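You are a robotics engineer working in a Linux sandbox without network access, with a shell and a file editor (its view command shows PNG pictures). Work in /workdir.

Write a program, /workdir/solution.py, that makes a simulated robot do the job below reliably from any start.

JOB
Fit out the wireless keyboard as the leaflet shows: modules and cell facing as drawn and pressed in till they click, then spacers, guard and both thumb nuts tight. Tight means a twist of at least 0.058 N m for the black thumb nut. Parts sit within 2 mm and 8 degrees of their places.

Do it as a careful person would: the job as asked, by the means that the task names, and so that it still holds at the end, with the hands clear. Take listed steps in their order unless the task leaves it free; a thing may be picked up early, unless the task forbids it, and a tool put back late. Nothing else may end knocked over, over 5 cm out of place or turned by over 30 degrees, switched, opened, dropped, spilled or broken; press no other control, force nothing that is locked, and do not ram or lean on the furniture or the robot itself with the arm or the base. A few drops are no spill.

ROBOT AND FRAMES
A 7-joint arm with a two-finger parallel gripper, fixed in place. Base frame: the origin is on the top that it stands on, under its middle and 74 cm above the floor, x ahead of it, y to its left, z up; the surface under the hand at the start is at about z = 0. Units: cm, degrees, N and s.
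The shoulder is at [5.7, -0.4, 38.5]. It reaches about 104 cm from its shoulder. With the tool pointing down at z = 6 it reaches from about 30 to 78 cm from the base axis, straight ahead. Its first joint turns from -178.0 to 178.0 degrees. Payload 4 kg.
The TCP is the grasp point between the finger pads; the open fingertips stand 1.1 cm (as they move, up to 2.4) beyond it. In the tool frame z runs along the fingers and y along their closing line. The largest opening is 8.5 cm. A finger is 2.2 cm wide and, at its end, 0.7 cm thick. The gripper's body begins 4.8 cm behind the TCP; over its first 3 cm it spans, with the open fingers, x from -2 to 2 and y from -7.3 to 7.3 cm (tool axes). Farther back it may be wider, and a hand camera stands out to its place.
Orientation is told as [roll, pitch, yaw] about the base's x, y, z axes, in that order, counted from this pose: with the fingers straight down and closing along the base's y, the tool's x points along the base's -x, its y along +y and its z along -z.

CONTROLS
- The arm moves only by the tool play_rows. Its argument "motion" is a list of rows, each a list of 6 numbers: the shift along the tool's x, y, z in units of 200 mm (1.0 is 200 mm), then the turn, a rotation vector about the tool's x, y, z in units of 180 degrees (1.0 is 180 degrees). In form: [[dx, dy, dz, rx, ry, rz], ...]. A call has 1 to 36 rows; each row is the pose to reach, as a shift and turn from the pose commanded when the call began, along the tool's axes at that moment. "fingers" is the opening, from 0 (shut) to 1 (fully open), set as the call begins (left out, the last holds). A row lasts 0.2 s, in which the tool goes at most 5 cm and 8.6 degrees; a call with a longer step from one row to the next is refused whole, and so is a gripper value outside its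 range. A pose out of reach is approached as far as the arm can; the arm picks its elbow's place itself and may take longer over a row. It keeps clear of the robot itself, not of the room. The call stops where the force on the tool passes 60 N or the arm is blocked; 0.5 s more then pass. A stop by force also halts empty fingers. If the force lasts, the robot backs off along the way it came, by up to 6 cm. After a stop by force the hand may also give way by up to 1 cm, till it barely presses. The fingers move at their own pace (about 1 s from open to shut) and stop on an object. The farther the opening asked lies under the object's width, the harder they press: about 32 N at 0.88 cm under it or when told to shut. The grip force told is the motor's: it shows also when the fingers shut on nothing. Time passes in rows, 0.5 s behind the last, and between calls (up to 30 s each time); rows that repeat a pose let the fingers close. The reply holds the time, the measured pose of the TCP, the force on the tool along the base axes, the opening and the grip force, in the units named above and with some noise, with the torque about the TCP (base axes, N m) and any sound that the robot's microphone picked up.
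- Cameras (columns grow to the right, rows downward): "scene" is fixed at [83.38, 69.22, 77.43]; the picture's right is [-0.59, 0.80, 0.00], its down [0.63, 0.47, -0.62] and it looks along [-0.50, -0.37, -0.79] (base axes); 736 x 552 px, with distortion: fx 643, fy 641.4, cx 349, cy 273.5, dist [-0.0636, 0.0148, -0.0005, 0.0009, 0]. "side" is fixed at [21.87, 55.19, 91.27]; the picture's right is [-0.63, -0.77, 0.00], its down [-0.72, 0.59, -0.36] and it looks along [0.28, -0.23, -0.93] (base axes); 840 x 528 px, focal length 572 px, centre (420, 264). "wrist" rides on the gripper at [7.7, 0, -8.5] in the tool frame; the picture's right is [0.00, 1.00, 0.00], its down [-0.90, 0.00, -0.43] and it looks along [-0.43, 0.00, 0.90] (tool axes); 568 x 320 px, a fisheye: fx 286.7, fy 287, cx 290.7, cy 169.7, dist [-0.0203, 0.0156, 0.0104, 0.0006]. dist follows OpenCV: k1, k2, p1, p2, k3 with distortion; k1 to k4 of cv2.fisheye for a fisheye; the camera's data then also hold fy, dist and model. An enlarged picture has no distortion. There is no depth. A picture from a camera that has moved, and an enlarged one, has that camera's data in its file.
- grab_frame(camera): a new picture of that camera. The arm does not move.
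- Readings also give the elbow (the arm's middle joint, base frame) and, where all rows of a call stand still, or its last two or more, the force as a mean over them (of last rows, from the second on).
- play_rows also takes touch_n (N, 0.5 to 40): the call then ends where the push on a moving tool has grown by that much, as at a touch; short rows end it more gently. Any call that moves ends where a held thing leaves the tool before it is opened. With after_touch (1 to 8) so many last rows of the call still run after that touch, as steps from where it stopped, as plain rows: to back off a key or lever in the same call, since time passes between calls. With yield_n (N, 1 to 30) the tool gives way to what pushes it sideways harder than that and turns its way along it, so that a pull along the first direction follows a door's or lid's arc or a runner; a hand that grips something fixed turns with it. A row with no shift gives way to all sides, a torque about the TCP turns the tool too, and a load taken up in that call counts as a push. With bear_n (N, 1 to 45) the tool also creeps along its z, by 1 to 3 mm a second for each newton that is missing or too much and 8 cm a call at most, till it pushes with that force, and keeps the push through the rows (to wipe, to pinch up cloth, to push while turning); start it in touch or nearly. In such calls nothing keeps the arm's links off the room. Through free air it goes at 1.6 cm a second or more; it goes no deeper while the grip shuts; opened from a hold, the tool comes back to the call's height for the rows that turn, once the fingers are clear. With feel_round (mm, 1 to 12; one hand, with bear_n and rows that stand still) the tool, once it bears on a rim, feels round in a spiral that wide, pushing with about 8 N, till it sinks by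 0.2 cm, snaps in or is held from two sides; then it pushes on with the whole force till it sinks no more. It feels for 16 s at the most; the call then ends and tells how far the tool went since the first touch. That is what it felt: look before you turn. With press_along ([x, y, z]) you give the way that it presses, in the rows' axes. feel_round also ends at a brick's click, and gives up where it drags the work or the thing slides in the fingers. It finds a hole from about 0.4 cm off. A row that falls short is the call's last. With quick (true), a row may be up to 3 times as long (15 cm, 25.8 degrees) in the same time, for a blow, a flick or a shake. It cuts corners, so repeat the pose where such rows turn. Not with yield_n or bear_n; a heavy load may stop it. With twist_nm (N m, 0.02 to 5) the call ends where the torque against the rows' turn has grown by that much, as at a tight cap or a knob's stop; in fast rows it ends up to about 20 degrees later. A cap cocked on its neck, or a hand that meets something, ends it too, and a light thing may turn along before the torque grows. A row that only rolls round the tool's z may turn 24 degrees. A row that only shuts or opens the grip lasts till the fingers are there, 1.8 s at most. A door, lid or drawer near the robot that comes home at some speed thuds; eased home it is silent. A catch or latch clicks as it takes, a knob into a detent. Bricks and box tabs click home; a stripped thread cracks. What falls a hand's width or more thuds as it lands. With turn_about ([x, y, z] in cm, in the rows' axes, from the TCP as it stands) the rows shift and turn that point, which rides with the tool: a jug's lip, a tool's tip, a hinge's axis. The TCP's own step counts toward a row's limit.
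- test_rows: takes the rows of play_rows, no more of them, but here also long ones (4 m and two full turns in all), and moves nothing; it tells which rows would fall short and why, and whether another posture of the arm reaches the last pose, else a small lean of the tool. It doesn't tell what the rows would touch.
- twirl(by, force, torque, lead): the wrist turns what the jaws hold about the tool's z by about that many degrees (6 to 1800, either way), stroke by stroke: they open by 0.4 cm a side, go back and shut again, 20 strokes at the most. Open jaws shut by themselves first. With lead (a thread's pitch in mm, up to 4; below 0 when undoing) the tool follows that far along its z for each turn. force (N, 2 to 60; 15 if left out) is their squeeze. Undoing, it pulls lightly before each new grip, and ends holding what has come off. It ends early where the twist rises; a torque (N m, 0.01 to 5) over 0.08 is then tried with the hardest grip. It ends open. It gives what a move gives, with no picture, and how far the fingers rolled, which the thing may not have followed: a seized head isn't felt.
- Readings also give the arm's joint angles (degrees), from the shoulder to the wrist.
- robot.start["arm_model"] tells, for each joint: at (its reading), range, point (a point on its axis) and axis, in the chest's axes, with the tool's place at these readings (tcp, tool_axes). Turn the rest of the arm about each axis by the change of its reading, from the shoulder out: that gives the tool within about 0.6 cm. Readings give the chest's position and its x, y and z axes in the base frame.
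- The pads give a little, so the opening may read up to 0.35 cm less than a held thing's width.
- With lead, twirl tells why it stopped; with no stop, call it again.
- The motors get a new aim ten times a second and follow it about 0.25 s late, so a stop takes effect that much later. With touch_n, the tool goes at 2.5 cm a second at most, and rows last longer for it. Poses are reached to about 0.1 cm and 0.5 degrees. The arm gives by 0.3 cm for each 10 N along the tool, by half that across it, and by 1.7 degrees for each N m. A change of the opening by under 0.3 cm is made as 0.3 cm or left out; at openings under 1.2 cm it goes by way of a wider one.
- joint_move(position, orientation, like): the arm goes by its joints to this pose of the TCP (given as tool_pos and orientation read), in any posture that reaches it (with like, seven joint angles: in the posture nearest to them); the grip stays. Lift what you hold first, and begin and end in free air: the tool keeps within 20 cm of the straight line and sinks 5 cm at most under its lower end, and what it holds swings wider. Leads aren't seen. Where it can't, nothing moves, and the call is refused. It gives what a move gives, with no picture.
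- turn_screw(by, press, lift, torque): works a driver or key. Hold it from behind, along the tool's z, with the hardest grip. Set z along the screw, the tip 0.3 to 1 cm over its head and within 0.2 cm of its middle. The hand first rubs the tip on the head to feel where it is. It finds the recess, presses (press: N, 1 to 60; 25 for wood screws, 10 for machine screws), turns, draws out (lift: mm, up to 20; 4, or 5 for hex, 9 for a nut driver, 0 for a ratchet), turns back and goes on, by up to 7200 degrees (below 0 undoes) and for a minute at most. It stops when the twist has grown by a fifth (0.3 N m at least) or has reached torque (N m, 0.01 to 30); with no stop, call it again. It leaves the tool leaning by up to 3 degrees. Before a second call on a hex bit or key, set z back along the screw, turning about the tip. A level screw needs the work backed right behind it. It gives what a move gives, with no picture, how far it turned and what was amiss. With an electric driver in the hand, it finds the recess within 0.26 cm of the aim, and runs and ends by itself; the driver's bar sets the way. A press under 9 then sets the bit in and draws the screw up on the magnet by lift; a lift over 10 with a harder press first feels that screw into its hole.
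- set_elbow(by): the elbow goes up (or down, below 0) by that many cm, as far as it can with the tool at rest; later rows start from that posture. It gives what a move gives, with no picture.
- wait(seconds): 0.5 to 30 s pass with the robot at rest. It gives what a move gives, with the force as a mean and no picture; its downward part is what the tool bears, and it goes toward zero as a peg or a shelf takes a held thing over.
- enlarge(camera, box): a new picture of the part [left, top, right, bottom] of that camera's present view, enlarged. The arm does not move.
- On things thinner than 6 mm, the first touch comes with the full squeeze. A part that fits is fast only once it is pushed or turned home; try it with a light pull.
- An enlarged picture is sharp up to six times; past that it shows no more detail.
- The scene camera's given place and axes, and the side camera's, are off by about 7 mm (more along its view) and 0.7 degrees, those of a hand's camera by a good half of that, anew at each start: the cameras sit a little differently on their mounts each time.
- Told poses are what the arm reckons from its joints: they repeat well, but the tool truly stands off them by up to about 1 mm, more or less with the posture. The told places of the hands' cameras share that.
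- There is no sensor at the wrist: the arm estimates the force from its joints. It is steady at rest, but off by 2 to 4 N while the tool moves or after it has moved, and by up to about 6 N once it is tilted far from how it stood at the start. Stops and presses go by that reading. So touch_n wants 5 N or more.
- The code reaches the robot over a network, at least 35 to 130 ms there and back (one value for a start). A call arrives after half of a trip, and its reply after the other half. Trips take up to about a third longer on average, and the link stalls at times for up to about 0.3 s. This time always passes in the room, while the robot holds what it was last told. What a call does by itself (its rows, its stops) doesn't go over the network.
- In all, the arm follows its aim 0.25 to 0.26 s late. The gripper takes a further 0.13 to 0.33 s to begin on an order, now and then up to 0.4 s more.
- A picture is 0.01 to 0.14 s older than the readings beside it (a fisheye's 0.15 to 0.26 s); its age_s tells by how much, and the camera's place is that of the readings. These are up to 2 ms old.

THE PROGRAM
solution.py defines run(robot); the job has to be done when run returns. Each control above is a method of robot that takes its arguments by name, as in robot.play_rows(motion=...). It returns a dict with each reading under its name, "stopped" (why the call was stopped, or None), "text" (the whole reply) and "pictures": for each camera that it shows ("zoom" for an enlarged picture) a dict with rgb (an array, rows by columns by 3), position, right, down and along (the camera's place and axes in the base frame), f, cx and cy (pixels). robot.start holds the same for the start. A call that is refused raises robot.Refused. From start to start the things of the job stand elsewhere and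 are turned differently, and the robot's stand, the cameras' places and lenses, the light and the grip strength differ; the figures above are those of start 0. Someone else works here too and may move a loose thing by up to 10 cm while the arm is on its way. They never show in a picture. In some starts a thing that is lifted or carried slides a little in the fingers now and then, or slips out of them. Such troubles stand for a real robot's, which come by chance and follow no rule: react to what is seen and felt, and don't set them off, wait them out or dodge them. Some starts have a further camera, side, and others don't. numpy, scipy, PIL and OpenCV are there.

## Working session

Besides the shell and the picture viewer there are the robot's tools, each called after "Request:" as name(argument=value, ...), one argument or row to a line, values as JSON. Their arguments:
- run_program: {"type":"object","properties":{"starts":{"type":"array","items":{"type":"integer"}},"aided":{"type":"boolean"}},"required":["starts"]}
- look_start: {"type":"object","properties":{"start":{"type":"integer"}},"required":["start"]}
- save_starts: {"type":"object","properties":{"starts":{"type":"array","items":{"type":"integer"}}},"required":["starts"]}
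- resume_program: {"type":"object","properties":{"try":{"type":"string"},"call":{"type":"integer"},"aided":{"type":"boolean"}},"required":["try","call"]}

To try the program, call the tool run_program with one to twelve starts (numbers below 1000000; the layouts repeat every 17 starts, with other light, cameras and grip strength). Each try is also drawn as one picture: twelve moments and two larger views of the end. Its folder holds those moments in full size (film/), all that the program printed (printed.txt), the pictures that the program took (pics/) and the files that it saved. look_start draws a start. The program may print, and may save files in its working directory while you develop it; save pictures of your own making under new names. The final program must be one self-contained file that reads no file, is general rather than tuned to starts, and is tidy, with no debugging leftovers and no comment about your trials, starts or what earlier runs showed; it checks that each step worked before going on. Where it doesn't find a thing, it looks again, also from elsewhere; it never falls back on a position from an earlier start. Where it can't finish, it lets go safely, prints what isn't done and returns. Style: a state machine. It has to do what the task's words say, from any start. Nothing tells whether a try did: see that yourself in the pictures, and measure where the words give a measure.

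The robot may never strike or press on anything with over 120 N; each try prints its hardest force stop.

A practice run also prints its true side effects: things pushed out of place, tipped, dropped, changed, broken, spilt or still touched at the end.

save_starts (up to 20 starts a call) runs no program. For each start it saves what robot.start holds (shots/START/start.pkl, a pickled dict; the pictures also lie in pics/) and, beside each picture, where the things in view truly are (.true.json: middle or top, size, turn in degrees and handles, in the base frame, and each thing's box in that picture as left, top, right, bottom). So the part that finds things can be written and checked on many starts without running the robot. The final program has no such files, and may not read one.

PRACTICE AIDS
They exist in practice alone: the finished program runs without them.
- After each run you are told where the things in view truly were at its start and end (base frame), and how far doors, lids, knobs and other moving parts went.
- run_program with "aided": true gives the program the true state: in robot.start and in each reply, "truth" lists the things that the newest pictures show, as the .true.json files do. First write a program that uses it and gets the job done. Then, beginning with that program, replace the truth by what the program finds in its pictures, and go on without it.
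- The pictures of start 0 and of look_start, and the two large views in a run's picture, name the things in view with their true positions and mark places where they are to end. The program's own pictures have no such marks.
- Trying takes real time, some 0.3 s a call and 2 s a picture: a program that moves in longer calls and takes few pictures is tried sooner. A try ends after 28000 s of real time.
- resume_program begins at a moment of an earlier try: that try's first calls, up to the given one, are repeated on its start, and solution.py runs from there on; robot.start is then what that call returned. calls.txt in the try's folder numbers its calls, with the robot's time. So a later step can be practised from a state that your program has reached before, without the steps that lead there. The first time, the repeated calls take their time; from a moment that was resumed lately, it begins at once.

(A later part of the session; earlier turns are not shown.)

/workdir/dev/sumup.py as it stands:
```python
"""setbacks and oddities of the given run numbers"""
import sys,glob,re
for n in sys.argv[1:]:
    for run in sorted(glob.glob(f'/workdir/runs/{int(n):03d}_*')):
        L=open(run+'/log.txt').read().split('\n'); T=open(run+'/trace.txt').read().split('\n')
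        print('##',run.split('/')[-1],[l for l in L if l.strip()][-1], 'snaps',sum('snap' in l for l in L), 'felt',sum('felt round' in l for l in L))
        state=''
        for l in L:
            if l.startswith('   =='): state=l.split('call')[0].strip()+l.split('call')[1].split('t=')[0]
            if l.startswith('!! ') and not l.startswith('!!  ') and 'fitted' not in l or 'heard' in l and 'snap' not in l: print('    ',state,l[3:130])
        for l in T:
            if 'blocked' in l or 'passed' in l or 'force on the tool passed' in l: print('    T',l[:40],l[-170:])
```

View /workdir/runs/053_start152/film.png

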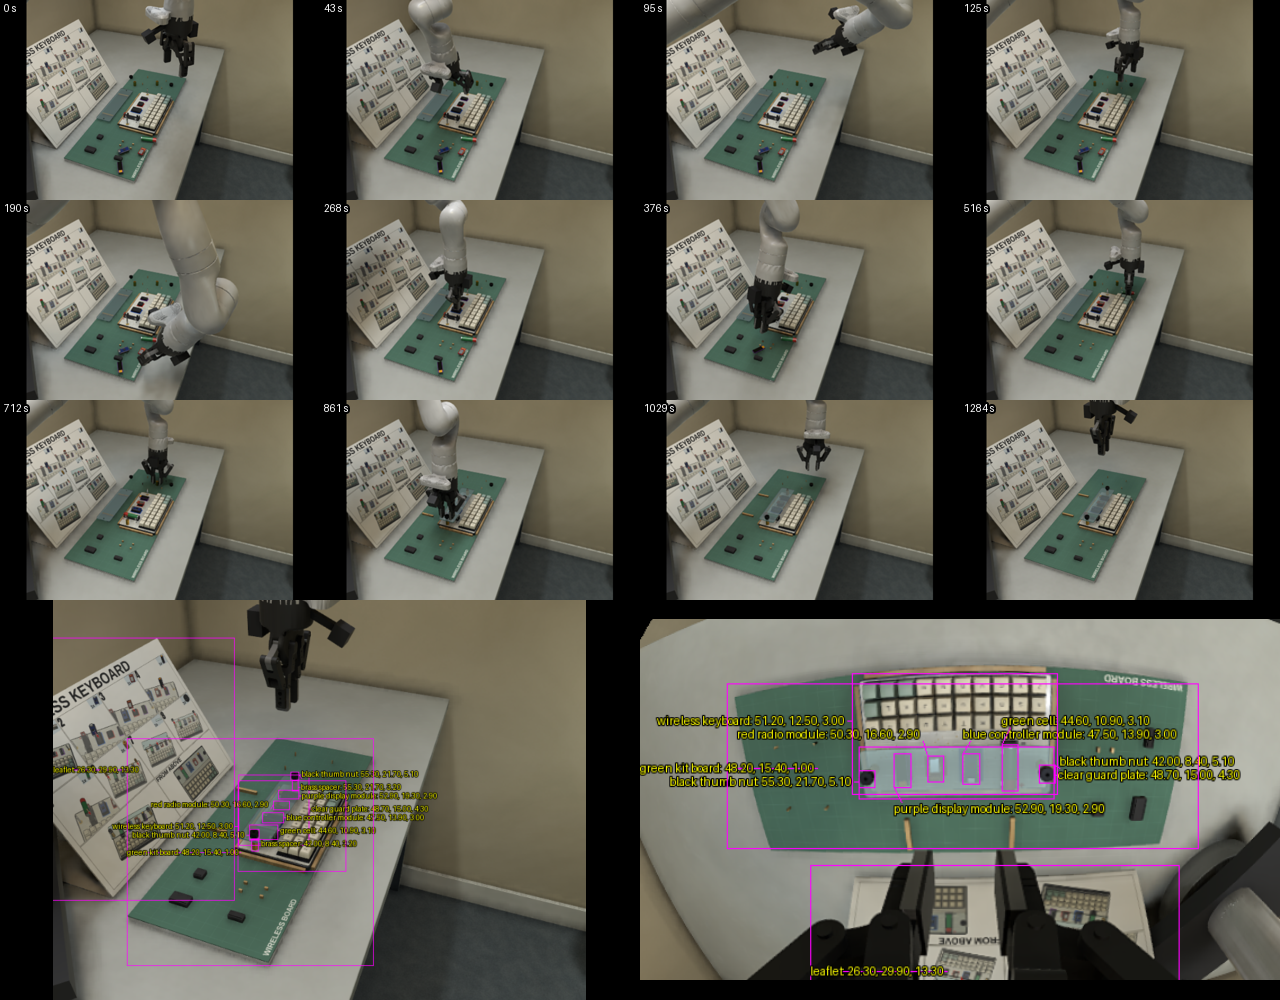

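```bash
cd /workdir && grep -n "" runs/053_start152/log.txt | sed -n 1,150p | cut -c1-200
```

```text
1:   == [0] call 0 find_kit blue module t=0 (pic 0)
2:   == [1] call 3 calibrate blue module t=14 (pic 1) (pic 2) (pic 3) (pic 4) (pic 5) (pic 6) (pic 7) (pic 8) (pic 9)
3:   leaflet support 0.82 45 -22 -90
4:   kit [48.15 15.51  0.02] 45.04
5:   == [2] call 30 survey blue module t=66 (pic 10) (pic 11) (pic 12)
6:   examine guard: credit 30.96 support 0.87 tilt 180 yaw 45 [42.18 21.49  1.89] 1 (pic 13) (pic 14) (pic 15) (pic 16)
7:   examine left spacer: credit 1.50 support 0.90 tilt 180 yaw 155 [53.78 31.41  2.02] 1 (pic 17) (pic 18)
8:   examine right spacer: credit 1.57 support 0.96 tilt 180 yaw -104 [62.46 27.95  2.02] 1 (pic 19) (pic 20)
9:   examine left thumb nut: credit 1.40 support 0.74 tilt 1 yaw -73 [54.39 37.54  1.9 ] 1 (pic 21) (pic 22)
10:   examine right thumb nut: credit 1.65 support 0.76 tilt 0 yaw -98 [67.63 24.9   1.91] 1 (pic 23) (pic 24) (pic 25) (pic 26)
11:   examine blue module: credit 4.92 support 0.92 tilt 0 yaw 94 [36.79 -1.99  1.93] 1 (pic 27) (pic 28)
12:   examine red module: credit 3.20 support 0.86 tilt 0 yaw -50 [41.78 -4.66  1.92] 2 (pic 29) (pic 30)
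13:   examine purple module: credit 5.24 support 0.85 tilt 0 yaw 166 [33.74 -7.81  1.9 ] 2 (pic 31) (pic 32)
14:   examine cell: credit 4.36 support 0.88 tilt 23 yaw -124 [45.95 -0.72  1.73] 3
15:   == [3] call 99 begin_step blue module t=195
16:   == [4] call 99 pick blue module t=195
17:   grasp width 1.8 open 2.9 lean 0 work 0.0 cost 0.20 (pic 33)
18:   hover support 0.96 [ 0.01  0.01  0.02  0.08 -0.09 -0.06]
19:   shut 1.8 21.7 (pic 34)
20:   held support 0.94 [ 0.   -0.03 -0.   -0.3  -0.23  0.31]
21:   == [5] call 112 bring blue module t=226
22:   test 17 every row is in reach
23:   == [6] call 114 line_up blue module t=231 (pic 35)
24:   held support 0.87 [ 0.01 -0.01 -0.01  0.18  0.16  0.04] (pic 36)
25:   held support 0.86 [ 0.   -0.   -0.    0.01  0.03 -0.04] (pic 37)
26:   keyboard support 0.90 [ 0.   -0.   -0.02] [ 0.   -0.   -0.02  0.    0.    0.02]
27:   == [7] call 123 set_down blue module t=241
28:   touch True landing 0.43 [ 0.02 -0.03  0.51  0.11 -0.13  0.08]
29:   plug 16 [0.02 0.02 0.41] [-3.0, -1.1, 15.4]
30:!!     ['heard: snap']
31:   plug 22 [0.   0.01 0.13] [-3.6, -3.2, 22.4]
32:   == [8] call 130 press_home blue module t=254
33:   top -0.06
34:   bear 24 -0.25 [-4.7, -1.5, 23.4]
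35:   eased -0.21 [0.5, -0.7, 4.3]
36:   == [9] call 140 check blue module t=272 (pic 38)
37:   stands support 0.90 [-0.    0.02  0.01 -0.11 -0.11  0.08]
38:   == [10] call 142 end_step blue module t=273
39:   == [11] call 142 begin_step red module t=273
40:   == [12] call 142 pick red module t=273
41:   grasp width 1.6 open 2.7 lean 0 work 0.0 cost 0.02 (pic 39)
42:   hover support 0.92 [-0.03 -0.02  0.02  0.1  -0.05  0.02]
43:   shut 1.6 21.2 (pic 40)
44:   held support 0.75 [-0.05  0.01  0.   -0.58 -0.81  0.17]
45:   == [13] call 154 bring red module t=297
46:   == [14] call 157 line_up red module t=304 (pic 41)
47:   held support 0.62 [-0.01 -0.    0.01 -0.03  0.23  0.  ] (pic 42)
48:   held support 0.61 [ 0.   -0.   -0.   -0.01 -0.09  0.02] (pic 43)
49:   keyboard support 0.96 [-0.   -0.02 -0.02] [-0.   -0.02 -0.02 -0.01  0.    0.07]
50:   == [15] call 164 set_down red module t=312
51:   touch True landing 0.43 [-0.02 -0.02  0.47  0.08 -0.19  0.41]
52:   plug 16 [ 0.01 -0.02  0.36] [-2.0, -3.8, 16.7]
53:   plug 22 [ 0.03 -0.01  0.17] [-2.4, -2.1, 20.0] (pic 44)
54:   stands support 0.87 [ 0.01 -0.04  0.04 -0.22 -0.37  0.26]
55:   == [16] call 173 press_home red module t=326
56:   top 0.14
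57:!!     ['heard: snap']
58:   bear 24 -0.11 [-7.5, -3.4, 22.9]
59:   eased -0.08 [-1.0, -0.9, 3.5]
60:   == [17] call 183 check red module t=343 (pic 45)
61:   stands support 0.90 [ 0.05 -0.03  0.02 -0.6  -0.33  0.08]
62:   == [18] call 185 end_step red module t=344
63:   == [19] call 185 begin_step purple module t=344
64:   == [20] call 185 pick purple module t=344
65:   grasp width 1.4 open 2.5 lean 0 work 0.0 cost 0.02 (pic 46)
66:   hover support 0.92 [-0.02 -0.03  0.01 -0.13  0.02 -0.  ]
67:   shut 1.39 21.7 (pic 47)
68:   held support 0.81 [-0.03 -0.02 -0.02  0.1  -0.2   0.09]
69:   == [21] call 196 bring purple module t=361
70:!! bring: stopped in row 19: the held thing left the tool; the commanded pose is now the measured one
71:   == [22] call 198 recover purple module t=367
72:   == [23] call 202 locate purple module t=373 (pic 48) (pic 49)
73:   examine purple module: credit 3.86 support 0.85 tilt 0 yaw -79 [35.59 -1.16  1.9 ] 2
74:   == [24] call 208 pick purple module t=380
75:   grasp width 1.4 open 2.0 lean 0 work 0.0 cost 0.39 (pic 50)
76:   hover support 0.88 [ 0.   -0.02  0.    0.02 -0.02 -0.02]
77:   shut 1.39 22.3 (pic 51)
78:   held support 0.80 [-0.06  0.01 -0.03 -0.44 -0.37 -0.57]
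79:   == [25] call 221 bring purple module t=402
80:   == [26] call 224 line_up purple module t=410 (pic 52)
81:   held support 0.76 [ 0.02  0.   -0.02 -0.28  0.2  -0.05] (pic 53)
82:   held support 0.79 [ 0.01  0.   -0.02 -0.11 -0.38 -0.01] (pic 54)
83:   keyboard support 0.96 [ 0.02  0.02 -0.01] [ 0.02 -0.   -0.01  0.    0.    0.08]
84:   == [27] call 231 set_down purple module t=418
85:   touch True landing 0.43 [ 0.04 -0.03  0.47  0.07 -0.01  0.09]
86:   plug 16 [ 0.03 -0.01  0.43] [-4.5, -1.7, 15.2]
87:!!     ['heard: snap']
88:   plug 22 [0.01 0.03 0.07] [-4.8, -2.4, 20.7]
89:   == [28] call 238 press_home purple module t=431
90:   top 0.04
91:   bear 24 -0.14 [-5.8, -4.1, 22.6]
92:   eased -0.1 [0.0, -1.3, 3.3]
93:   == [29] call 247 check purple module t=447 (pic 55)
94:   stands support 0.79 [ 0.    0.01 -0.01  0.29 -0.03 -0.17]
95:   == [30] call 249 end_step purple module t=448
96:   == [31] call 249 begin_step cell t=448
97:   == [32] call 249 pick cell t=448
98:   grasp width 5.0 open 6.1 lean 0 work 1.0 cost 1.24 (pic 56)
99:   hover support 0.92 [-0.05 -0.02 -0.01  0.02  0.03  0.11]
100:   floor felt; spare 0.15 growth 0.23 change -0.01
101:   shut 5.0 21.6 (pic 57)
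102:   held support 0.80 [ 0.   -0.08 -0.    0.56 -1.58 -0.  ]
103:   == [33] call 260 lay_down cell t=470
104:   lay work 1.0 then 0.02 lean 13 [15.  -7.5  1.7] 1 (pic 58)
105:   held support 0.92 [ 0.01  0.   -0.02 -0.46  1.37 -0.32]
106:   == [34] call 269 locate cell t=490 (pic 59) (pic 60)
107:   examine cell: credit 3.62 support 0.86 tilt 157 yaw 60 [63.69 20.07  1.74] 2
108:   == [35] call 276 pick cell t=498
109:   grasp width 1.4 open 2.5 lean 0 work 0.0 cost 0.07 (pic 61)
110:   hover support 0.81 [ 0.    0.    0.01 -0.04 -0.07 -0.2 ]
111:   shut 1.43 22.1 (pic 62)
112:   held support 0.68 [ 0.04  0.08 -0.   -0.01  1.12 -0.31]
113:   == [36] call 286 bring cell t=521
114:!! bring: stopped in row 8: the held thing left the tool; the commanded pose is now the measured one
115:   == [37] call 288 recover cell t=524
116:   == [38] call 292 locate cell t=531 (pic 63) (pic 64)
117:   examine cell: credit 2.93 support 0.82 tilt 142 yaw 23 [62.72 21.38  1.75] 1
118:   == [39] call 298 pick cell t=537
119:   grasp width 1.4 open 2.5 lean 0 work 0.0 cost 0.00 (pic 65)
120:   hover support 0.77 [ 0.03 -0.    0.01 -0.02  0.01 -0.04]
121:   shut 1.43 21.6 (pic 66)
122:   held support 0.72 [ 0.    0.01  0.02 -0.02 -0.64 -0.37]
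123:   == [40] call 311 bring cell t=558
124:   == [41] call 314 line_up cell t=567 (pic 67)
125:   held support 0.71 [-0.01  0.    0.01  0.   -0.14 -0.12] (pic 68)
126:   held support 0.88 [ 0.15  0.01 -0.17  0.05  1.6  -0.03] (pic 69)
127:   keyboard support 0.87 [-0.   -0.02  0.02] [ 0.02 -0.03  0.02 -0.02  0.    0.01]
128:   == [42] call 321 set_down cell t=574
129:   touch True landing 0.49 [ 0.04 -0.03  0.64 -0.05 -0.22 -0.17] (pic 70)
130:   stands support 0.73 [-0.01  0.02  0.04  0.39  0.34 -0.14]
131:   == [43] call 327 press_home cell t=583
132:   top 0.41
133:!!     ['heard: snap']
134:   bear 24 -0.05 [-4.4, -1.2, 22.0]
135:   eased -0.01 [-0.5, -0.4, 4.1]
136:   == [44] call 337 check cell t=600 (pic 71)
137:   stands support 0.68 [-0.03  0.08 -0.    0.11  0.14 -0.4 ]
138:   == [45] call 339 end_step cell t=601
139:   == [46] call 339 begin_step left spacer t=601
140:   == [47] call 339 pick left spacer t=601
141:   grasp width 1.2 open 2.3 lean 0 work 0.0 cost 0.00 (pic 72)
142:   hover support 0.93 [-0.03 -0.06  0.01  0.04 -0.04  0.19]
143:   shut 1.16 21.8 (pic 73)
144:   held support 0.94 [ 0.02 -0.01 -0.03 -0.3  -0.11 -0.48]
145:   == [48] call 350 bring left spacer t=620
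146:!! bring: stopped in row 7: the held thing left the tool; the commanded pose is now the measured one
147:   == [49] call 352 recover left spacer t=623
148:   == [50] call 356 locate left spacer t=629 (pic 74) (pic 75)
149:   examine left spacer: credit -0.21 support 0.24 tilt 165 yaw 161 [55.54 21.97  2.2 ] 2 (pic 76) (pic 77) (pic 78) (pic 79)
150:   examine left spacer: credit 1.74 support 0.94 tilt 180 yaw 109 [57.57 25.37  2.03] 1
```

```bash
cd /workdir && grep -n -B6 -A12 "!! pick\|!! line_up" runs/053_start154/log.txt | cut -c1-200; grep -n -B6 -A14 "!! pick\|!! line_up" runs/053_start158/log.txt | cut -c1-200
```

```text
13-   examine purple module: credit 5.09 support 0.91 tilt 0 yaw 88 [70.61 41.06  1.88] 2 (pic 31) (pic 32)
14-   examine cell: credit 4.28 support 0.83 tilt 172 yaw -169 [59.38 36.98  1.72] 1
15-   == [3] call 99 begin_step blue module t=186
16-   == [4] call 99 pick blue module t=186
17-   grasp width 1.8 open 2.9 lean 0 work 0.0 cost 0.01 (pic 33)
18-   hover support 0.08 [ 0.02 -0.04  0.    0.01  0.01  0.35]
19:!! pick: the blue module is not where it was
20-   == [5] call 104 recover blue module t=198
21-   == [6] call 104 locate blue module t=198 (pic 34) (pic 35)
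22-   examine blue module: credit 0.42 support 0.82 tilt 0 yaw -4 [66.68 37.62  1.88] 3
23-   == [7] call 111 pick blue module t=207
24-   grasp width 3.3 open 4.4 lean 0 work 1.0 cost 1.11 (pic 36)
25-   hover support 0.82 [-0.02  0.02  0.01  0.01 -0.21 -0.07]
26-   shut 3.38 25.7 (pic 37)
27-   held support 0.86 [-0.05 -0.03 -0.02  1.04 -0.2  -0.03]
28-   == [8] call 122 lay_down blue module t=234
29-   test 11 every row is in reach
30-   lay work 1.0 then 0.09 lean 0 [-18.     1.     1.88] 1 (pic 38)
31-   held support 0.90 [ 0.02  0.   -0.02  0.06  0.22  0.04]
--
211-   held support 0.65 [ 0.13 -0.03 -0.23 -0.41  1.08 -0.25]
212-   == [75] call 457 bring right thumb nut t=930
213-   == [76] call 459 line_up right thumb nut t=933 (pic 99)
214-   held support 0.63 [-0.    0.   -0.01 -0.29  0.04 -0.1 ] (pic 100)
215-   held support 0.68 [ 0.02  0.   -0.02 -0.07  0.29 -0.16] (pic 101)
216-   keyboard support 0.78 [-0.02 -0.1   0.01] [-0.    0.    0.01  0.    0.01 -0.09]
217:!! line_up: the right thumb nut has slid in the fingers
218-   == [77] call 465 recover right thumb nut t=938
219-   == [78] call 467 lay_down right thumb nut t=944
220-   lay work 1.0 then 0.01 lean 2 [13.5  -1.    1.89] 1 (pic 102)
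221-   held support 0.70 [ 0.01  0.   -0.02 -0.11  0.08 -0.06]
222-   == [79] call 475 locate right thumb nut t=958 (pic 103) (pic 104)
223-   examine right thumb nut: credit 1.71 support 0.80 tilt 0 yaw 20 [31.27 34.2   1.91] 1
224-   == [80] call 481 pick right thumb nut t=964
225-   grasp width 1.6 open 2.7 lean 0 work 0.0 cost 0.01 (pic 105)
226-   hover support 0.70 [-0.03 -0.01  0.    0.02  0.02 -1.06]
227-   shut 1.55 25.8 (pic 106)
228-   held support 0.70 [-0.04 -0.02 -0.02 -0.06 -0.25  0.06]
229-   == [81] call 497 bring right thumb nut t=986
44-   == [11] call 166 begin_step red module t=293
45-   == [12] call 166 pick red module t=293
46-   grasp width 2.8 open 3.9 lean 0 work 1.0 cost 1.10 (pic 48)
47-   hover support 0.97 [-0.02  0.03  0.02 -0.28 -0.14 -0.05]
48-   shut 2.76 42.6 (pic 49)
49-   held support 0.33 [-0.12 -0.02 -0.    0.57  1.47  0.4 ]
50:!! pick: the red module was not made out between the fingers
51-   == [13] call 178 recover red module t=311
52-   == [14] call 179 lay_down red module t=314
53-   lay work 1.0 then 0.02 lean 0 [-13.5    7.5    1.88] 1 (pic 50)
54-   held support 0.40 [-0.08  0.02  0.01 -0.83 -1.14  1.38]
55-   == [15] call 187 locate red module t=327 (pic 51) (pic 52)
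56-   examine red module: credit 3.43 support 0.76 tilt 0 yaw -90 [40.66  4.16  1.92] 1
57-   == [16] call 193 pick red module t=332
58-   grasp width 1.6 open 2.7 lean 0 work 0.0 cost 0.02 (pic 53)
59-   hover support 0.91 [ 0.09 -0.03  0.01  0.    0.02 -0.05]
60-   shut 1.59 42.6 (pic 54)
61-   held support 0.74 [-0.07 -0.01 -0.04  0.38 -0.59 -0.01]
62-   == [17] call 208 bring red module t=358
63-   == [18] call 211 line_up red module t=366 (pic 55)
64-   held support 0.69 [ 0.02 -0.01 -0.03  0.42  0.62 -0.08] (pic 56)
--
136-   stands support 0.76 [-0.06  0.09  0.01  0.34  0.34 -0.15]
137-   == [41] call 346 end_step cell t=582
138-   == [42] call 346 begin_step left spacer t=582
139-   == [43] call 346 pick left spacer t=582
140-   grasp width 1.2 open 2.3 lean 12 work 1.0 cost 1.45 (pic 78)
141-   hover support 0.18 [ 0.12  0.2  -0.11 -0.01  0.01  1.92]
142:!! pick: the left spacer is not where it was
143-   == [44] call 350 recover left spacer t=590
144-   == [45] call 351 locate left spacer t=594 (pic 79) (pic 80)
145-   examine left spacer: credit 1.92 support 0.91 tilt 90 yaw 99 [61.74 32.66  0.58] 1
146-   == [46] call 357 pick left spacer t=600
147-   grasp width 2.3 open 3.4 lean 0 work 9.0 cost 9.29 (pic 81)
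148-   hover support 0.93 [ 0.    0.04 -0.01 -0.03  0.01 -0.02]
149-   shut 2.31 42.7 (pic 82)
150-   held support 0.87 [-0.   -0.04 -0.   -0.   -0.1  -0.08]
151-   == [47] call 373 lay_down left spacer t=627
152-   lay work 7.0 then 1.82 lean 3 [20.5   8.    1.62] 12
153-!! lay_down: stopped in row 11: the held thing left the tool; the commanded pose is now the measured one
154-   == [48] call 376 recover left spacer t=642
155-   == [49] call 380 locate left spacer t=648 (pic 83) (pic 84)
156-   examine left spacer: credit 2.24 support 0.96 tilt 90 yaw 28 [64.12 28.68  1.58] 1
```

Request:
run_program(
  starts=[162,163,164,165,166,167,168,169,170,171,172,173],
)

```text
start 162: the program ran to its end; ended at 1177 s after 478 calls; force stops 0; side effects: none; picture: runs/054_start162/film.png
truly, at the start (base frame, cm): clear guard plate middle [45.0, 24.7, 1.9], turned 180.0 degrees; brass spacer middle [21.2, 28.2, 2.0], turned 138.0 degrees; brass spacer middle [32.4, 34.0, 2.0], turned -135.0 degrees; blue controller module middle [63.7, 22.0, 1.6], turned 62.0 degrees; red radio module middle [68.7, 30.3, 1.7], turned -44.0 degrees; purple display module middle [68.6, 47.4, 0.6], turned 89.0 degrees; green cell middle [60.8, 36.3, 1.7], turned 123.0 degrees; black thumb nut middle [24.0, 22.5, 1.7], turned 122.0 degrees; black thumb nut middle [29.0, 38.0, 1.7], turned 105.0 degrees; leaflet middle [52.8, 6.6, 13.3], turned -180.0 degrees; green kit board middle [45.0, 33.2, 1.0], turned 180.0 degrees; wireless keyboard middle [45.0, 37.4, 3.0], turned 180.0 degrees
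truly, at the end (base frame, cm): clear guard plate middle [45.1, 33.8, 4.3], turned 180.0 degrees; brass spacer middle [35.7, 33.8, 3.2], turned 120.0 degrees; brass spacer middle [54.5, 33.7, 3.2], turned -121.0 degrees; blue controller module middle [46.6, 33.7, 3.0], turned 180.0 degrees; red radio module middle [42.7, 33.8, 2.9], turned 180.0 degrees; purple display module middle [39.0, 33.8, 2.9], turned -180.0 degrees; green cell middle [50.8, 33.7, 3.1], turned -180.0 degrees; black thumb nut middle [54.4, 33.7, 5.1], turned 86.0 degrees; black thumb nut middle [35.6, 33.7, 5.1], turned 70.0 degrees; wireless keyboard middle [45.0, 37.3, 3.0], turned -180.0 degrees; green kit board middle [45.0, 33.2, 1.0], turned 180.0 degrees; leaflet middle [52.8, 6.6, 13.3], turned -180.0 degrees
find_kit: the scene camera does not show the kit board
The keyboard is fitted out.

start 163: the program ran to its end; ended at 1346 s after 577 calls; force stops 0; side effects: none; picture: runs/054_start163/film.png
truly, at the start (base frame, cm): clear guard plate middle [49.3, 14.4, 1.9], turned 45.0 degrees; brass spacer middle [58.1, 24.1, 2.0], turned 107.0 degrees; brass spacer middle [65.0, 26.8, 2.0], turned 55.0 degrees; blue controller module middle [48.7, -19.0, 0.5], turned -85.0 degrees; red radio module middle [42.6, -8.2, 1.6], turned -145.0 degrees; purple display module middle [29.0, 2.4, 0.6], turned -34.0 degrees; green cell middle [51.1, -7.8, 1.7], turned 162.0 degrees; black thumb nut middle [62.0, 20.4, 1.7], turned -168.0 degrees; black thumb nut middle [71.9, 22.6, 1.7], turned 27.0 degrees; wireless keyboard middle [58.3, 5.4, 3.0], turned 45.0 degrees; green kit board middle [55.3, 8.4, 1.0], turned 45.0 degrees
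truly, at the end (base frame, cm): clear guard plate middle [55.7, 7.9, 4.3], turned 45.0 degrees; brass spacer middle [62.3, 14.6, 3.2], turned 105.0 degrees; brass spacer middle [49.1, 1.3, 3.2], turned 45.0 degrees; blue controller module middle [54.5, 6.8, 3.0], turned 45.0 degrees; red radio module middle [57.3, 9.6, 2.9], turned 45.0 degrees; purple display module middle [59.9, 12.2, 2.9], turned 45.0 degrees; green cell middle [51.6, 3.8, 3.1], turned 45.0 degrees; black thumb nut middle [62.3, 14.6, 5.1], turned 155.0 degrees; black thumb nut middle [49.1, 1.3, 5.1], turned -1.0 degrees; wireless keyboard middle [58.2, 5.4, 3.0], turned 45.0 degrees; green kit board middle [55.3, 8.4, 1.0], turned 45.0 degrees; leaflet middle [34.8, 25.3, 13.3], turned 48.0 degrees
lay_down: stopped in row 16: the held thing left the tool; the commanded pose is now the measured one
pick: the blue module was not made out between the fingers
pick: the left thumb nut is not where it was
The keyboard is fitted out.

start 164: the program ran to its end; ended at 1227 s after 501 calls; force stops 0; side effects: none; picture: runs/054_start164/film.png
truly, at the start (base frame, cm): clear guard plate middle [45.7, 17.9, 1.9], turned 45.0 degrees; brass spacer middle [54.7, 29.7, 2.0], turned -49.0 degrees; brass spacer middle [57.8, 33.2, 2.0], turned -144.0 degrees; blue controller module middle [31.2, -4.6, 1.6], turned 11.0 degrees; red radio module middle [30.4, 5.4, 1.6], turned 77.0 degrees; purple display module middle [51.0, -8.0, 0.6], turned -87.0 degrees; green cell middle [39.5, 1.4, 1.7], turned 79.0 degrees; black thumb nut middle [59.0, 26.7, 1.7], turned 167.0 degrees; black thumb nut middle [60.2, 21.6, 1.7], turned -2.0 degrees; leaflet middle [37.8, 36.0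, 13.3], turned 44.0 degrees
truly, at the end (base frame, cm): clear guard plate middle [52.3, 11.5, 4.3], turned 45.0 degrees; brass spacer middle [58.9, 18.1, 3.2], turned -75.0 degrees; brass spacer middle [45.6, 4.8, 3.2], turned -135.0 degrees; blue controller module middle [51.1, 10.4, 3.0], turned 45.0 degrees; red radio module middle [53.9, 13.1, 2.9], turned 45.0 degrees; purple display module middle [56.5, 15.7, 2.9], turned 45.0 degrees; green cell middle [48.1, 7.4, 3.1], turned 45.0 degrees; black thumb nut middle [45.6, 4.8, 5.1], turned 133.0 degrees; black thumb nut middle [58.9, 18.1, 5.1], turned -33.0 degrees; wireless keyboard middle [54.8, 8.9, 3.0], turned 45.0 degrees; green kit board middle [51.8, 11.9, 1.0], turned 45.0 degrees; leaflet middle [37.8, 36.0, 13.3], turned 44.0 degrees
The keyboard is fitted out.

start 165: the program ran to its end; ended at 1197 s after 498 calls; force stops 0; side effects: none; picture: runs/054_start165/film.png
truly, at the start (base frame, cm): clear guard plate middle [49.3, 14.4, 1.9], turned 45.0 degrees; brass spacer middle [67.4, 14.5, 2.0], turned 134.0 degrees; brass spacer middle [58.1, 25.2, 2.0], turned 61.0 degrees; blue controller module middle [37.4, 4.2, 1.6], turned -153.0 degrees; red radio module middle [31.7, -11.5, 0.9], turned -141.0 degrees; purple display module middle [45.8, -13.2, 1.6], turned -75.0 degrees; green cell middle [48.9, -4.9, 1.7], turned 28.0 degrees; black thumb nut middle [64.8, 17.0, 1.7], turned 175.0 degrees; black thumb nut middle [81.3, 13.8, 0.7], turned 90.0 degrees; leaflet middle [35.4, 23.3, 13.3], turned 40.0 degrees; green kit board middle [55.3, 8.4, 1.0], turned 45.0 degrees; wireless keyboard middle [58.3, 5.4, 3.0], turned 45.0 degrees
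truly, at the end (base frame, cm): clear guard plate middle [55.8, 7.9, 4.3], turned 45.0 degrees; brass spacer middle [62.5, 14.6, 3.2], turned 105.0 degrees; brass spacer middle [49.1, 1.3, 3.2], turned 30.0 degrees; blue controller module middle [54.6, 6.9, 3.0], turned 45.0 degrees; red radio module middle [57.4, 9.6, 2.9], turned 45.0 degrees; purple display module middle [60.0, 12.2, 2.9], turned 45.0 degrees; green cell middle [51.6, 3.9, 3.1], turned 45.0 degrees; black thumb nut middle [62.4, 14.6, 5.1], turned 142.0 degrees; black thumb nut middle [49.1, 1.3, 5.1], turned 13.0 degrees; wireless keyboard middle [58.3, 5.4, 3.0], turned 45.0 degrees; green kit board middle [55.3, 8.4, 1.0], turned 45.0 degrees; leaflet middle [35.4, 23.3, 13.3], turned 40.0 degrees
The keyboard is fitted out.

start 166: the program ran to its end; ended at 1223 s after 493 calls; force stops 0; side effects: none; picture: runs/054_start166/film.png
truly, at the start (base frame, cm): clear guard plate middle [38.7, 10.8, 1.9], turned 45.0 degrees; brass spacer middle [58.6, 10.1, 2.0], turned 62.0 degrees; brass spacer middle [62.4, 20.7, 2.0], turned 56.0 degrees; blue controller module middle [26.3, 2.1, 1.6], turned -167.0 degrees; red radio module middle [32.6, -10.8, 1.6], turned 75.0 degrees; purple display module middle [35.4, -18.4, 1.6], turned 73.0 degrees; green cell middle [39.0, -11.2, 1.7], turned -13.0 degrees; black thumb nut middle [56.9, 26.8, 1.7], turned -74.0 degrees; black thumb nut middle [55.2, 13.2, 1.7], turned -22.0 degrees; wireless keyboard middle [47.7, 1.8, 3.0], turned 45.0 degrees; green kit board middle [44.7, 4.8, 1.0], turned 45.0 degrees
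truly, at the end (base frame, cm): clear guard plate middle [45.1, 4.4, 4.3], turned 45.0 degrees; brass spacer middle [38.4, -2.2, 3.2], turned 104.0 degrees; brass spacer middle [51.7, 11.1, 3.2], turned 44.0 degrees; blue controller module middle [43.9, 3.3, 3.0], turned 45.0 degrees; red radio module middle [46.7, 6.0, 2.9], turned 45.0 degrees; purple display module middle [49.3, 8.6, 2.9], turned 45.0 degrees; green cell middle [41.0, 0.3, 3.1], turned 45.0 degrees; black thumb nut middle [38.4, -2.2, 5.1], turned -115.0 degrees; black thumb nut middle [51.7, 11.1, 5.1], turned -65.0 degrees; wireless keyboard middle [47.6, 1.9, 3.0], turned 45.0 degrees; green kit board middle [44.7, 4.8, 1.0], turned 45.0 degrees; leaflet middle [28.2, 25.7, 13.3], turned 46.0 degrees
The keyboard is fitted out.

start 167: the program ran to its end; ended at 1236 s after 522 calls; force stops 0; side effects: none; picture: runs/054_start167/film.png
truly, at the start (base frame, cm): clear guard plate middle [45.0, 24.7, 1.9], turned 180.0 degrees; brass spacer middle [25.4, 43.3, 2.0], turned -25.0 degrees; brass spacer middle [24.1, 25.0, 2.0], turned -142.0 degrees; blue controller module middle [58.7, 24.9, 1.6], turned -118.0 degrees; red radio module middle [67.8, 44.2, 1.6], turned -46.0 degrees; purple display module middle [65.5, 27.1, 1.6], turned 32.0 degrees; green cell middle [59.2, 40.8, 1.7], turned 109.0 degrees; black thumb nut middle [22.4, 19.0, 0.8], turned -77.0 degrees; black thumb nut middle [29.3, 38.2, 1.7], turned 167.0 degrees; wireless keyboard middle [45.0, 37.4, 3.0], turned 180.0 degrees; green kit board middle [45.0, 33.2, 1.0], turned 180.0 degrees; leaflet middle [53.5, 6.8, 13.3], turned 173.0 degrees
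truly, at the end (base frame, cm): clear guard plate middle [45.0, 33.8, 4.3], turned 180.0 degrees; brass spacer middle [35.6, 33.8, 3.2], turned 0.0 degrees; brass spacer middle [54.4, 33.8, 3.2], turned -180.0 degrees; blue controller module middle [46.6, 33.7, 3.0], turned 180.0 degrees; red radio module middle [42.7, 33.8, 2.9], turned 180.0 degrees; purple display module middle [39.0, 33.8, 2.9], turned 180.0 degrees; green cell middle [50.8, 33.7, 3.1], turned -180.0 degrees; black thumb nut middle [54.4, 33.7, 5.1], turned -172.0 degrees; black thumb nut middle [35.6, 33.7, 5.1], turned 131.0 degrees; wireless keyboard middle [45.0, 37.3, 3.0], turned -180.0 degrees; green kit board middle [45.0, 33.2, 1.0], turned -180.0 degrees; leaflet middle [53.5, 6.8, 13.3], turned 173.0 degrees
pick: stopped in row 6: the held thing left the tool; the commanded pose is now the measured one
The keyboard is fitted out.

start 168: the program ran to its end; ended at 1284 s after 553 calls; force stops 0; side effects: none; picture: runs/054_start168/film.png
truly, at the start (base frame, cm): clear guard plate middle [29.7, 45.0, 1.9], turned 90.0 degrees; brass spacer middle [30.6, 65.5, 2.0], turned -84.0 degrees; brass spacer middle [24.3, 60.5, 0.5], turned 90.0 degrees; blue controller module middle [28.4, 31.3, 1.6], turned 110.0 degrees; red radio module middle [38.6, 24.8, 1.6], turned -117.0 degrees; purple display module middle [33.3, 14.8, 0.7], turned -4.0 degrees; green cell middle [42.8, 30.7, 1.7], turned -178.0 degrees; black thumb nut middle [37.5, 64.5, 1.7], turned -155.0 degrees; black thumb nut middle [41.1, 65.8, 1.7], turned 76.0 degrees; leaflet middle [12.0, 35.2, 13.3], turned 83.0 degrees; green kit board middle [38.2, 45.0, 1.0], turned 90.0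 degrees
truly, at the end (base frame, cm): clear guard plate middle [38.8, 45.0, 4.3], turned 90.0 degrees; brass spacer middle [38.8, 54.4, 3.2], turned -90.0 degrees; brass spacer middle [38.8, 35.5, 3.2], turned 150.0 degrees; blue controller module middle [38.8, 43.4, 3.0], turned 90.0 degrees; red radio module middle [38.8, 47.3, 2.9], turned 90.0 degrees; purple display module middle [38.8, 51.0, 2.9], turned 90.0 degrees; green cell middle [38.8, 39.2, 3.1], turned 90.0 degrees; black thumb nut middle [38.8, 54.4, 5.1], turned -47.0 degrees; black thumb nut middle [38.8, 35.6, 5.1], turned 31.0 degrees; wireless keyboard middle [42.4, 45.0, 3.0], turned 90.0 degrees; green kit board middle [38.2, 45.0, 1.0], turned 90.0 degrees; leaflet middle [12.0, 35.2, 13.3], turned 83.0 degrees
bring: stopped in row 16: the held thing left the tool; the commanded pose is now the measured one
lay_down: stopped in row 22: the held thing left the tool; the commanded pose is now the measured one
line_up: the right thumb nut has slid in the fingers
The keyboard is fitted out.

start 169: the program ran to its end; ended at 1081 s after 443 calls; force stops 0; side effects: none; picture: runs/054_start169/film.png
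truly, at the start (base frame, cm): clear guard plate middle [42.2, 21.4, 1.9], turned 45.0 degrees; brass spacer middle [53.8, 31.3, 2.0], turned 65.0 degrees; brass spacer middle [62.5, 27.9, 2.0], turned 46.0 degrees; blue controller module middle [36.8, -2.0, 1.6], turned 94.0 degrees; red radio module middle [41.8, -4.7, 1.6], turned -50.0 degrees; purple display module middle [33.7, -7.8, 1.6], turned 166.0 degrees; green cell middle [45.9, -0.8, 1.7], turned -124.0 degrees; black thumb nut middle [67.7, 24.8, 1.7], turned -55.0 degrees; black thumb nut middle [54.4, 37.5, 1.7], turned -10.0 degrees; wireless keyboard middle [51.2, 12.5, 3.0], turned 45.0 degrees; green kit board middle [48.2, 15.4, 1.0], turned 45.0 degrees
truly, at the end (base frame, cm): clear guard plate middle [48.6, 15.0, 4.3], turned 45.0 degrees; brass spacer middle [41.9, 8.3, 3.2], turned 105.0 degrees; brass spacer middle [55.3, 21.7, 3.2], turned 45.0 degrees; blue controller module middle [47.4, 13.9, 3.0], turned 45.0 degrees; red radio module middle [50.2, 16.6, 2.9], turned 45.0 degrees; purple display module middle [52.8, 19.2, 2.9], turned 45.0 degrees; green cell middle [44.5, 10.9, 3.1], turned 45.0 degrees; black thumb nut middle [55.2, 21.6, 5.1], turned -92.0 degrees; black thumb nut middle [42.0, 8.3, 5.1], turned -38.0 degrees; wireless keyboard middle [51.1, 12.4, 3.0], turned 45.0 degrees; green kit board middle [48.2, 15.4, 1.0], turned 45.0 degrees; leaflet middle [26.3, 29.9, 13.3], turned 45.0 degrees
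The keyboard is fitted out.

start 170: the program ran to its end; ended at 1278 s after 534 calls; force stops 0; side effects: none; picture: runs/054_start170/film.png
truly, at the start (base frame, cm): clear guard plate middle [45.0, 24.7, 1.9], turned 180.0 degrees; brass spacer middle [31.9, 31.4, 2.0], turned -162.0 degrees; brass spacer middle [31.8, 38.6, 2.0], turned -14.0 degrees; blue controller module middle [65.9, 43.3, 1.6], turned 28.0 degrees; red radio module middle [61.1, 24.4, 1.6], turned -95.0 degrees; purple display module middle [66.6, 18.6, 0.6], turned 94.0 degrees; green cell middle [58.6, 32.2, 1.7], turned -168.0 degrees; black thumb nut middle [21.4, 44.3, 1.7], turned -78.0 degrees; black thumb nut middle [32.2, 35.1, 1.7], turned 78.0 degrees; leaflet middle [45.2, 6.6, 13.3], turned -176.0 degrees
truly, at the end (base frame, cm): clear guard plate middle [45.1, 33.9, 4.3], turned 180.0 degrees; brass spacer middle [54.5, 33.8, 3.2], turned 180.0 degrees; brass spacer middle [35.6, 33.8, 3.2], turned 0.0 degrees; blue controller module middle [46.6, 33.8, 3.0], turned 180.0 degrees; red radio module middle [42.7, 33.8, 2.9], turned 180.0 degrees; purple display module middle [39.0, 33.8, 2.9], turned 180.0 degrees; green cell middle [50.8, 33.8, 3.1], turned 180.0 degrees; black thumb nut middle [35.6, 33.8, 5.1], turned -105.0 degrees; black thumb nut middle [54.4, 33.8, 5.1], turned 41.0 degrees; wireless keyboard middle [45.0, 37.4, 3.0], turned 180.0 degrees; green kit board middle [45.0, 33.2, 1.0], turned 180.0 degrees; leaflet middle [45.2, 6.6, 13.3], turned -176.0 degrees
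set_down: the cell did not go into its place
The keyboard is fitted out.

start 171: the program ran to its end; ended at 1239 s after 521 calls; force stops 0; side effects: none; picture: runs/054_start171/film.png
truly, at the start (base frame, cm): clear guard plate middle [45.0, 24.7, 1.9], turned 180.0 degrees; brass spacer middle [27.9, 22.9, 2.0], turned 25.0 degrees; brass spacer middle [20.6, 41.6, 2.0], turned 60.0 degrees; blue controller module middle [65.1, 42.6, 1.6], turned -6.0 degrees; red radio module middle [59.3, 23.9, 1.6], turned 10.0 degrees; purple display module middle [70.6, 41.0, 1.6], turned 88.0 degrees; green cell middle [59.4, 36.9, 1.7], turned 11.0 degrees; black thumb nut middle [29.1, 43.0, 1.7], turned 169.0 degrees; black thumb nut middle [21.6, 32.4, 1.7], turned 159.0 degrees; wireless keyboard middle [45.0, 37.4, 3.0], turned 180.0 degrees; green kit board middle [45.0, 33.2, 1.0], turned 180.0 degrees; leaflet middle [53.6, 6.2, 13.3], turned -171.0 degrees
truly, at the end (base frame, cm): clear guard plate middle [44.9, 33.7, 4.3], turned 180.0 degrees; brass spacer middle [54.4, 33.8, 3.2], turned 0.0 degrees; brass spacer middle [35.5, 33.8, 3.2], turned 60.0 degrees; blue controller module middle [46.5, 33.7, 3.0], turned 180.0 degrees; red radio module middle [42.6, 33.8, 2.9], turned 180.0 degrees; purple display module middle [38.9, 33.8, 2.9], turned 180.0 degrees; green cell middle [50.7, 33.8, 3.1], turned -180.0 degrees; black thumb nut middle [35.5, 33.8, 5.1], turned 127.0 degrees; black thumb nut middle [54.3, 33.7, 5.1], turned 119.0 degrees; wireless keyboard middle [44.9, 37.4, 3.0], turned 180.0 degrees; green kit board middle [45.0, 33.2, 1.0], turned 180.0 degrees; leaflet middle [53.6, 6.2, 13.3], turned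 -171.0 degrees
set_down: the red module did not find its socket
The keyboard is fitted out.

start 172: the program ran to its end; ended at 1392 s after 617 calls; force stops 0; side effects: none; picture: runs/054_start172/film.png
truly, at the start (base frame, cm): clear guard plate middle [49.3, 14.4, 1.9], turned 45.0 degrees; brass spacer middle [56.1, 28.6, 0.5], turned 21.0 degrees; brass spacer middle [80.4, 17.6, 2.0], turned 76.0 degrees; blue controller module middle [38.3, -6.3, 1.6], turned 161.0 degrees; red radio module middle [52.7, -13.8, 0.6], turned 138.0 degrees; purple display module middle [44.6, -6.9, 1.6], turned 55.0 degrees; green cell middle [45.8, -0.8, 1.7], turned -146.0 degrees; black thumb nut middle [67.2, 31.1, 1.7], turned -34.0 degrees; black thumb nut middle [69.8, 25.0, 1.7], turned -58.0 degrees; leaflet middle [37.0, 27.3, 13.3], turned 43.0 degrees; green kit board middle [55.3, 8.4, 1.0], turned 45.0 degrees; wireless keyboard middle [58.3, 5.4, 3.0], turned 45.0 degrees
truly, at the end (base frame, cm): clear guard plate middle [55.7, 8.0, 4.3], turned 45.0 degrees; brass spacer middle [49.1, 1.2, 3.2], turned 105.0 degrees; brass spacer middle [62.3, 14.6, 3.2], turned 105.0 degrees; blue controller module middle [54.5, 6.8, 3.0], turned 45.0 degrees; red radio module middle [57.3, 9.6, 2.9], turned 46.0 degrees; purple display module middle [59.9, 12.2, 2.9], turned 45.0 degrees; green cell middle [51.6, 3.8, 3.1], turned 45.0 degrees; black thumb nut middle [49.0, 1.3, 5.1], turned -81.0 degrees; black thumb nut middle [62.3, 14.6, 5.1], turned -81.0 degrees; wireless keyboard middle [58.2, 5.4, 3.0], turned 45.0 degrees; green kit board middle [55.3, 8.4, 1.0], turned 45.0 degrees; leaflet middle [37.0, 27.3, 13.3],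 turned 43.0 degrees
bring: stopped in row 12: the held thing left the tool; the commanded pose is now the measured one
bring: stopped in row 7: the held thing left the tool; the commanded pose is now the measured one
The keyboard is fitted out.

start 173: the program ran to its end; ended at 1195 s after 496 calls; force stops 0; side effects: none; picture: runs/054_start173/film.png
truly, at the start (base frame, cm): clear guard plate middle [45.0, 24.7, 1.9], turned 180.0 degrees; brass spacer middle [30.2, 43.6, 2.0], turned -84.0 degrees; brass spacer middle [32.7, 30.2, 2.0], turned 75.0 degrees; blue controller module middle [66.5, 43.7, 1.6], turned 13.0 degrees; red radio module middle [66.5, 26.6, 1.6], turned 127.0 degrees; purple display module middle [67.1, 34.2, 1.6], turned -102.0 degrees; green cell middle [60.1, 42.8, 1.7], turned -130.0 degrees; black thumb nut middle [24.4, 33.9, 1.7], turned -13.0 degrees; black thumb nut middle [20.9, 33.6, 1.7], turned 41.0 degrees; wireless keyboard middle [45.0, 37.4, 3.0], turned 180.0 degrees; green kit board middle [45.0, 33.2, 1.0], turned 180.0 degrees
truly, at the end (base frame, cm): clear guard plate middle [45.0, 33.8, 4.3], turned 180.0 degrees; brass spacer middle [35.6, 33.8, 3.2], turned -60.0 degrees; brass spacer middle [54.4, 33.8, 3.2], turned 61.0 degrees; blue controller module middle [46.6, 33.8, 3.0], turned -180.0 degrees; red radio module middle [42.7, 33.8, 2.9], turned 180.0 degrees; purple display module middle [39.0, 33.8, 2.9], turned -180.0 degrees; green cell middle [50.8, 33.8, 3.1], turned 180.0 degrees; black thumb nut middle [35.6, 33.8, 5.1], turned -47.0 degrees; black thumb nut middle [54.4, 33.8, 5.1], turned 10.0 degrees; wireless keyboard middle [45.0, 37.4, 3.0], turned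 -180.0 degrees; green kit board middle [45.0, 33.2, 1.0], turned 180.0 degrees; leaflet middle [51.7, 7.6, 13.3], turned -176.0 degrees
The keyboard is fitted out.
```

```bash
cd /workdir && python dev/sumup.py 54; grep -n -B14 -A14 "!! set_down" runs/054_start170/log.txt | cut -c1-220; grep -n -B22 -A24 "!! set_down" runs/054_start171/log.txt | cut -c1-220
```

```text
## 054_start162 !! The keyboard is fitted out. snaps 4 felt 1
     == [0] 0 find_kit blue module  find_kit: the scene camera does not show the kit board
## 054_start163 !! The keyboard is fitted out. snaps 4 felt 0
     == [5] 112 lay_down blue module  lay_down: stopped in row 16: the held thing left the tool; the commanded pose is now the measured one
     == [8] 124 pick blue module  pick: the blue module was not made out between the fingers
     == [74] 489 pick left thumb nut  pick: the left thumb nut is not where it was
## 054_start164 !! The keyboard is fitted out. snaps 4 felt 0
## 054_start165 !! The keyboard is fitted out. snaps 4 felt 0
## 054_start166 !! The keyboard is fitted out. snaps 4 felt 1
## 054_start167 !! The keyboard is fitted out. snaps 4 felt 1
     == [42] 318 pick left spacer  pick: stopped in row 6: the held thing left the tool; the commanded pose is now the measured one
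## 054_start168 !! The keyboard is fitted out. snaps 4 felt 1
     == [21] 213 bring purple module  bring: stopped in row 16: the held thing left the tool; the commanded pose is now the measured one
     == [41] 317 lay_down left spacer  lay_down: stopped in row 22: the held thing left the tool; the commanded pose is now the measured one
     == [79] 501 line_up right thumb nut  line_up: the right thumb nut has slid in the fingers
## 054_start169 !! The keyboard is fitted out. snaps 4 felt 1
## 054_start170 !! The keyboard is fitted out. snaps 4 felt 1
     == [40] 330 set_down cell  set_down: the cell did not go into its place
## 054_start171 !! The keyboard is fitted out. snaps 4 felt 2
     == [18] 190 set_down red module  set_down: the red module did not find its socket
## 054_start172 !! The keyboard is fitted out. snaps 4 felt 1
     == [16] 181 bring red module  bring: stopped in row 12: the held thing left the tool; the commanded pose is now the measured one
     == [85] 558 bring right thumb nut  bring: stopped in row 7: the held thing left the tool; the commanded pose is now the measured one
## 054_start173 !! The keyboard is fitted out. snaps 4 felt 0
122-   == [35] call 305 end_step purple module t=560
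123-   == [36] call 305 begin_step cell t=560
124-   == [37] call 305 pick cell t=560
125-   grasp width 1.4 open 2.5 lean 10 work 0.0 cost 0.26 (pic 69)
126-   hover support 0.78 [-0.    0.02  0.   -0.05 -0.01  0.07]
127-   shut 1.44 21.6 (pic 70)
128-   held support 0.76 [-0.02  0.04 -0.02 -0.05 -0.14 -0.18]
129-   == [38] call 320 bring cell t=585
130-   == [39] call 322 line_up cell t=588 (pic 71)
131-   held support 0.68 [-0.01  0.    0.01 -0.01 -0.03  0.14] (pic 72)
132-   held support 0.77 [ 0.01  0.01 -0.    0.04  0.07  0.22] (pic 73)
133-   keyboard support 0.90 [0.04 0.04 0.01] [ 0.06  0.06  0.01  0.01 -0.01 -0.06]
134-   == [40] call 330 set_down cell t=596
135-   touch True landing 0.49 [ 0.1  -0.02  0.93  0.07 -0.18  0.13]
136:!! set_down: the cell did not go into its place
137-   == [41] call 331 recover cell t=599
138-   == [42] call 333 lay_down cell t=603
139-   lay work 1.0 then 0.00 lean 0 [20.   0.   1.7] 1 (pic 74)
140-   held support 0.74 [-0.01  0.    0.    0.05 -0.04 -0.29]
141-   touched 0.12
142-   == [43] call 341 locate cell t=620 (pic 75) (pic 76)
143-   examine cell: credit 3.65 support 0.82 tilt 67 yaw -180 [25.12 33.21  1.7 ] 1
144-   == [44] call 347 pick cell t=625
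145-   grasp width 1.4 open 2.5 lean 0 work 0.0 cost 0.00 (pic 77)
146-   hover support 0.84 [ 0.01 -0.    0.03  0.04 -0.   -0.03]
147-   shut 1.4 22.1 (pic 78)
148-   held support 0.70 [ 0.03 -0.03 -0.    0.01 -0.11 -0.  ]
149-   == [45] call 357 bring cell t=643
150-   == [46] call 359 line_up cell t=648 (pic 79)
53-   grasp width 1.6 open 2.7 lean 0 work 0.0 cost 0.00 (pic 45)
54-   hover support 0.92 [-0.05 -0.06  0.02  0.17  0.02  0.13]
55-   shut 1.6 29.0 (pic 46)
56-   held support 0.81 [-0.05  0.08 -0.04  0.68 -2.41 -0.22]
57-   == [16] call 180 bring red module t=307
58-   == [17] call 183 line_up red module t=316 (pic 47)
59-   held support 0.71 [ 0.01  0.   -0.02  0.06  0.17  0.2 ] (pic 48)
60-   held support 0.72 [ 0.01  0.   -0.02  0.19  0.08  0.05] (pic 49)
61-   keyboard support 0.92 [ 0.07 -0.   -0.  ] [ 0.05  0.01 -0.    0.   -0.    0.01]
62-   == [18] call 190 set_down red module t=324
63-   touch True landing 0.43 [-0.03  0.01  0.54 -0.15 -0.19 -0.41]
64-   plug 16 [-0.01  0.06  0.41] [-2.2, -2.3, 15.9]
65-   plug 22 [-0.01  0.06  0.41] [-1.0, -1.9, 21.0]
66-   plug 26 [-0.01  0.06  0.4 ] [-2.2, -3.4, 25.6]
67-   felt round 3 [-0.03  0.06  0.42] [2.4, 4.7, 7.6] None
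68-   plug 16 [-0.04  0.07  0.42] [-1.3, 0.1, 16.7]
69-   plug 22 [-0.03  0.07  0.41] [-2.6, -1.0, 22.4]
70-   plug 26 [-0.03  0.07  0.41] [-2.1, -1.1, 26.0]
71-   felt round 4 [ 0.02 -0.03  0.42] [-0.1, -0.6, 8.4] None
72-   plug 16 [ 0.03 -0.03  0.41] [-1.9, -2.4, 16.4]
73-   plug 22 [ 0.03 -0.03  0.41] [-1.7, -2.9, 21.8]
74-   plug 26 [ 0.03 -0.02  0.41] [-2.6, -3.8, 25.8]
75:!! set_down: the red module did not find its socket
76-   == [19] call 202 recover red module t=373
77-   == [20] call 204 lay_down red module t=378
78-   lay work 1.0 then 0.02 lean 2 [14.   -0.5   1.88] 1 (pic 50)
79-   held support 0.82 [ 0.01 -0.01 -0.01 -0.54 -0.16  0.55]
80-   touched 0.18
81-   == [21] call 212 locate red module t=392 (pic 51) (pic 52)
82-   examine red module: credit 2.58 support 0.92 tilt 0 yaw -120 [31.   33.68  1.91] 1
83-   == [22] call 218 pick red module t=399
84-   grasp width 1.6 open 2.7 lean 0 work 0.0 cost 0.01 (pic 53)
85-   hover support 0.93 [-0.   -0.    0.02 -0.02 -0.09  0.04]
86-   shut 1.6 28.5 (pic 54)
87-   held support 0.80 [ 0.03 -0.02 -0.   -0.1  -0.75  0.16]
88-   == [23] call 229 bring red module t=419
89-   == [24] call 231 line_up red module t=424 (pic 55)
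90-   held support 0.66 [-0.   -0.01  0.    0.13  0.05  0.28] (pic 56)
91-   held support 0.70 [-0.    0.    0.01  0.2  -0.06 -0.01] (pic 57)
92-   keyboard support 0.93 [-0.11 -0.05 -0.  ] [-0.06 -0.04 -0.    0.01  0.    0.06]
93-   == [25] call 241 set_down red module t=435
94-   touch True landing 0.43 [ 0.01  0.04  0.49 -0.03 -0.26  0.15]
95-   plug 16 [0.01 0.05 0.43] [-3.9, -2.0, 15.0]
96-   plug 22 [0.   0.04 0.24] [-1.4, -2.1, 17.4] (pic 58)
97-   stands support 0.88 [ 0.    0.06  0.02  0.84 -0.54  0.19]
98-   == [26] call 250 press_home red module t=448
99-   top 0.28
```

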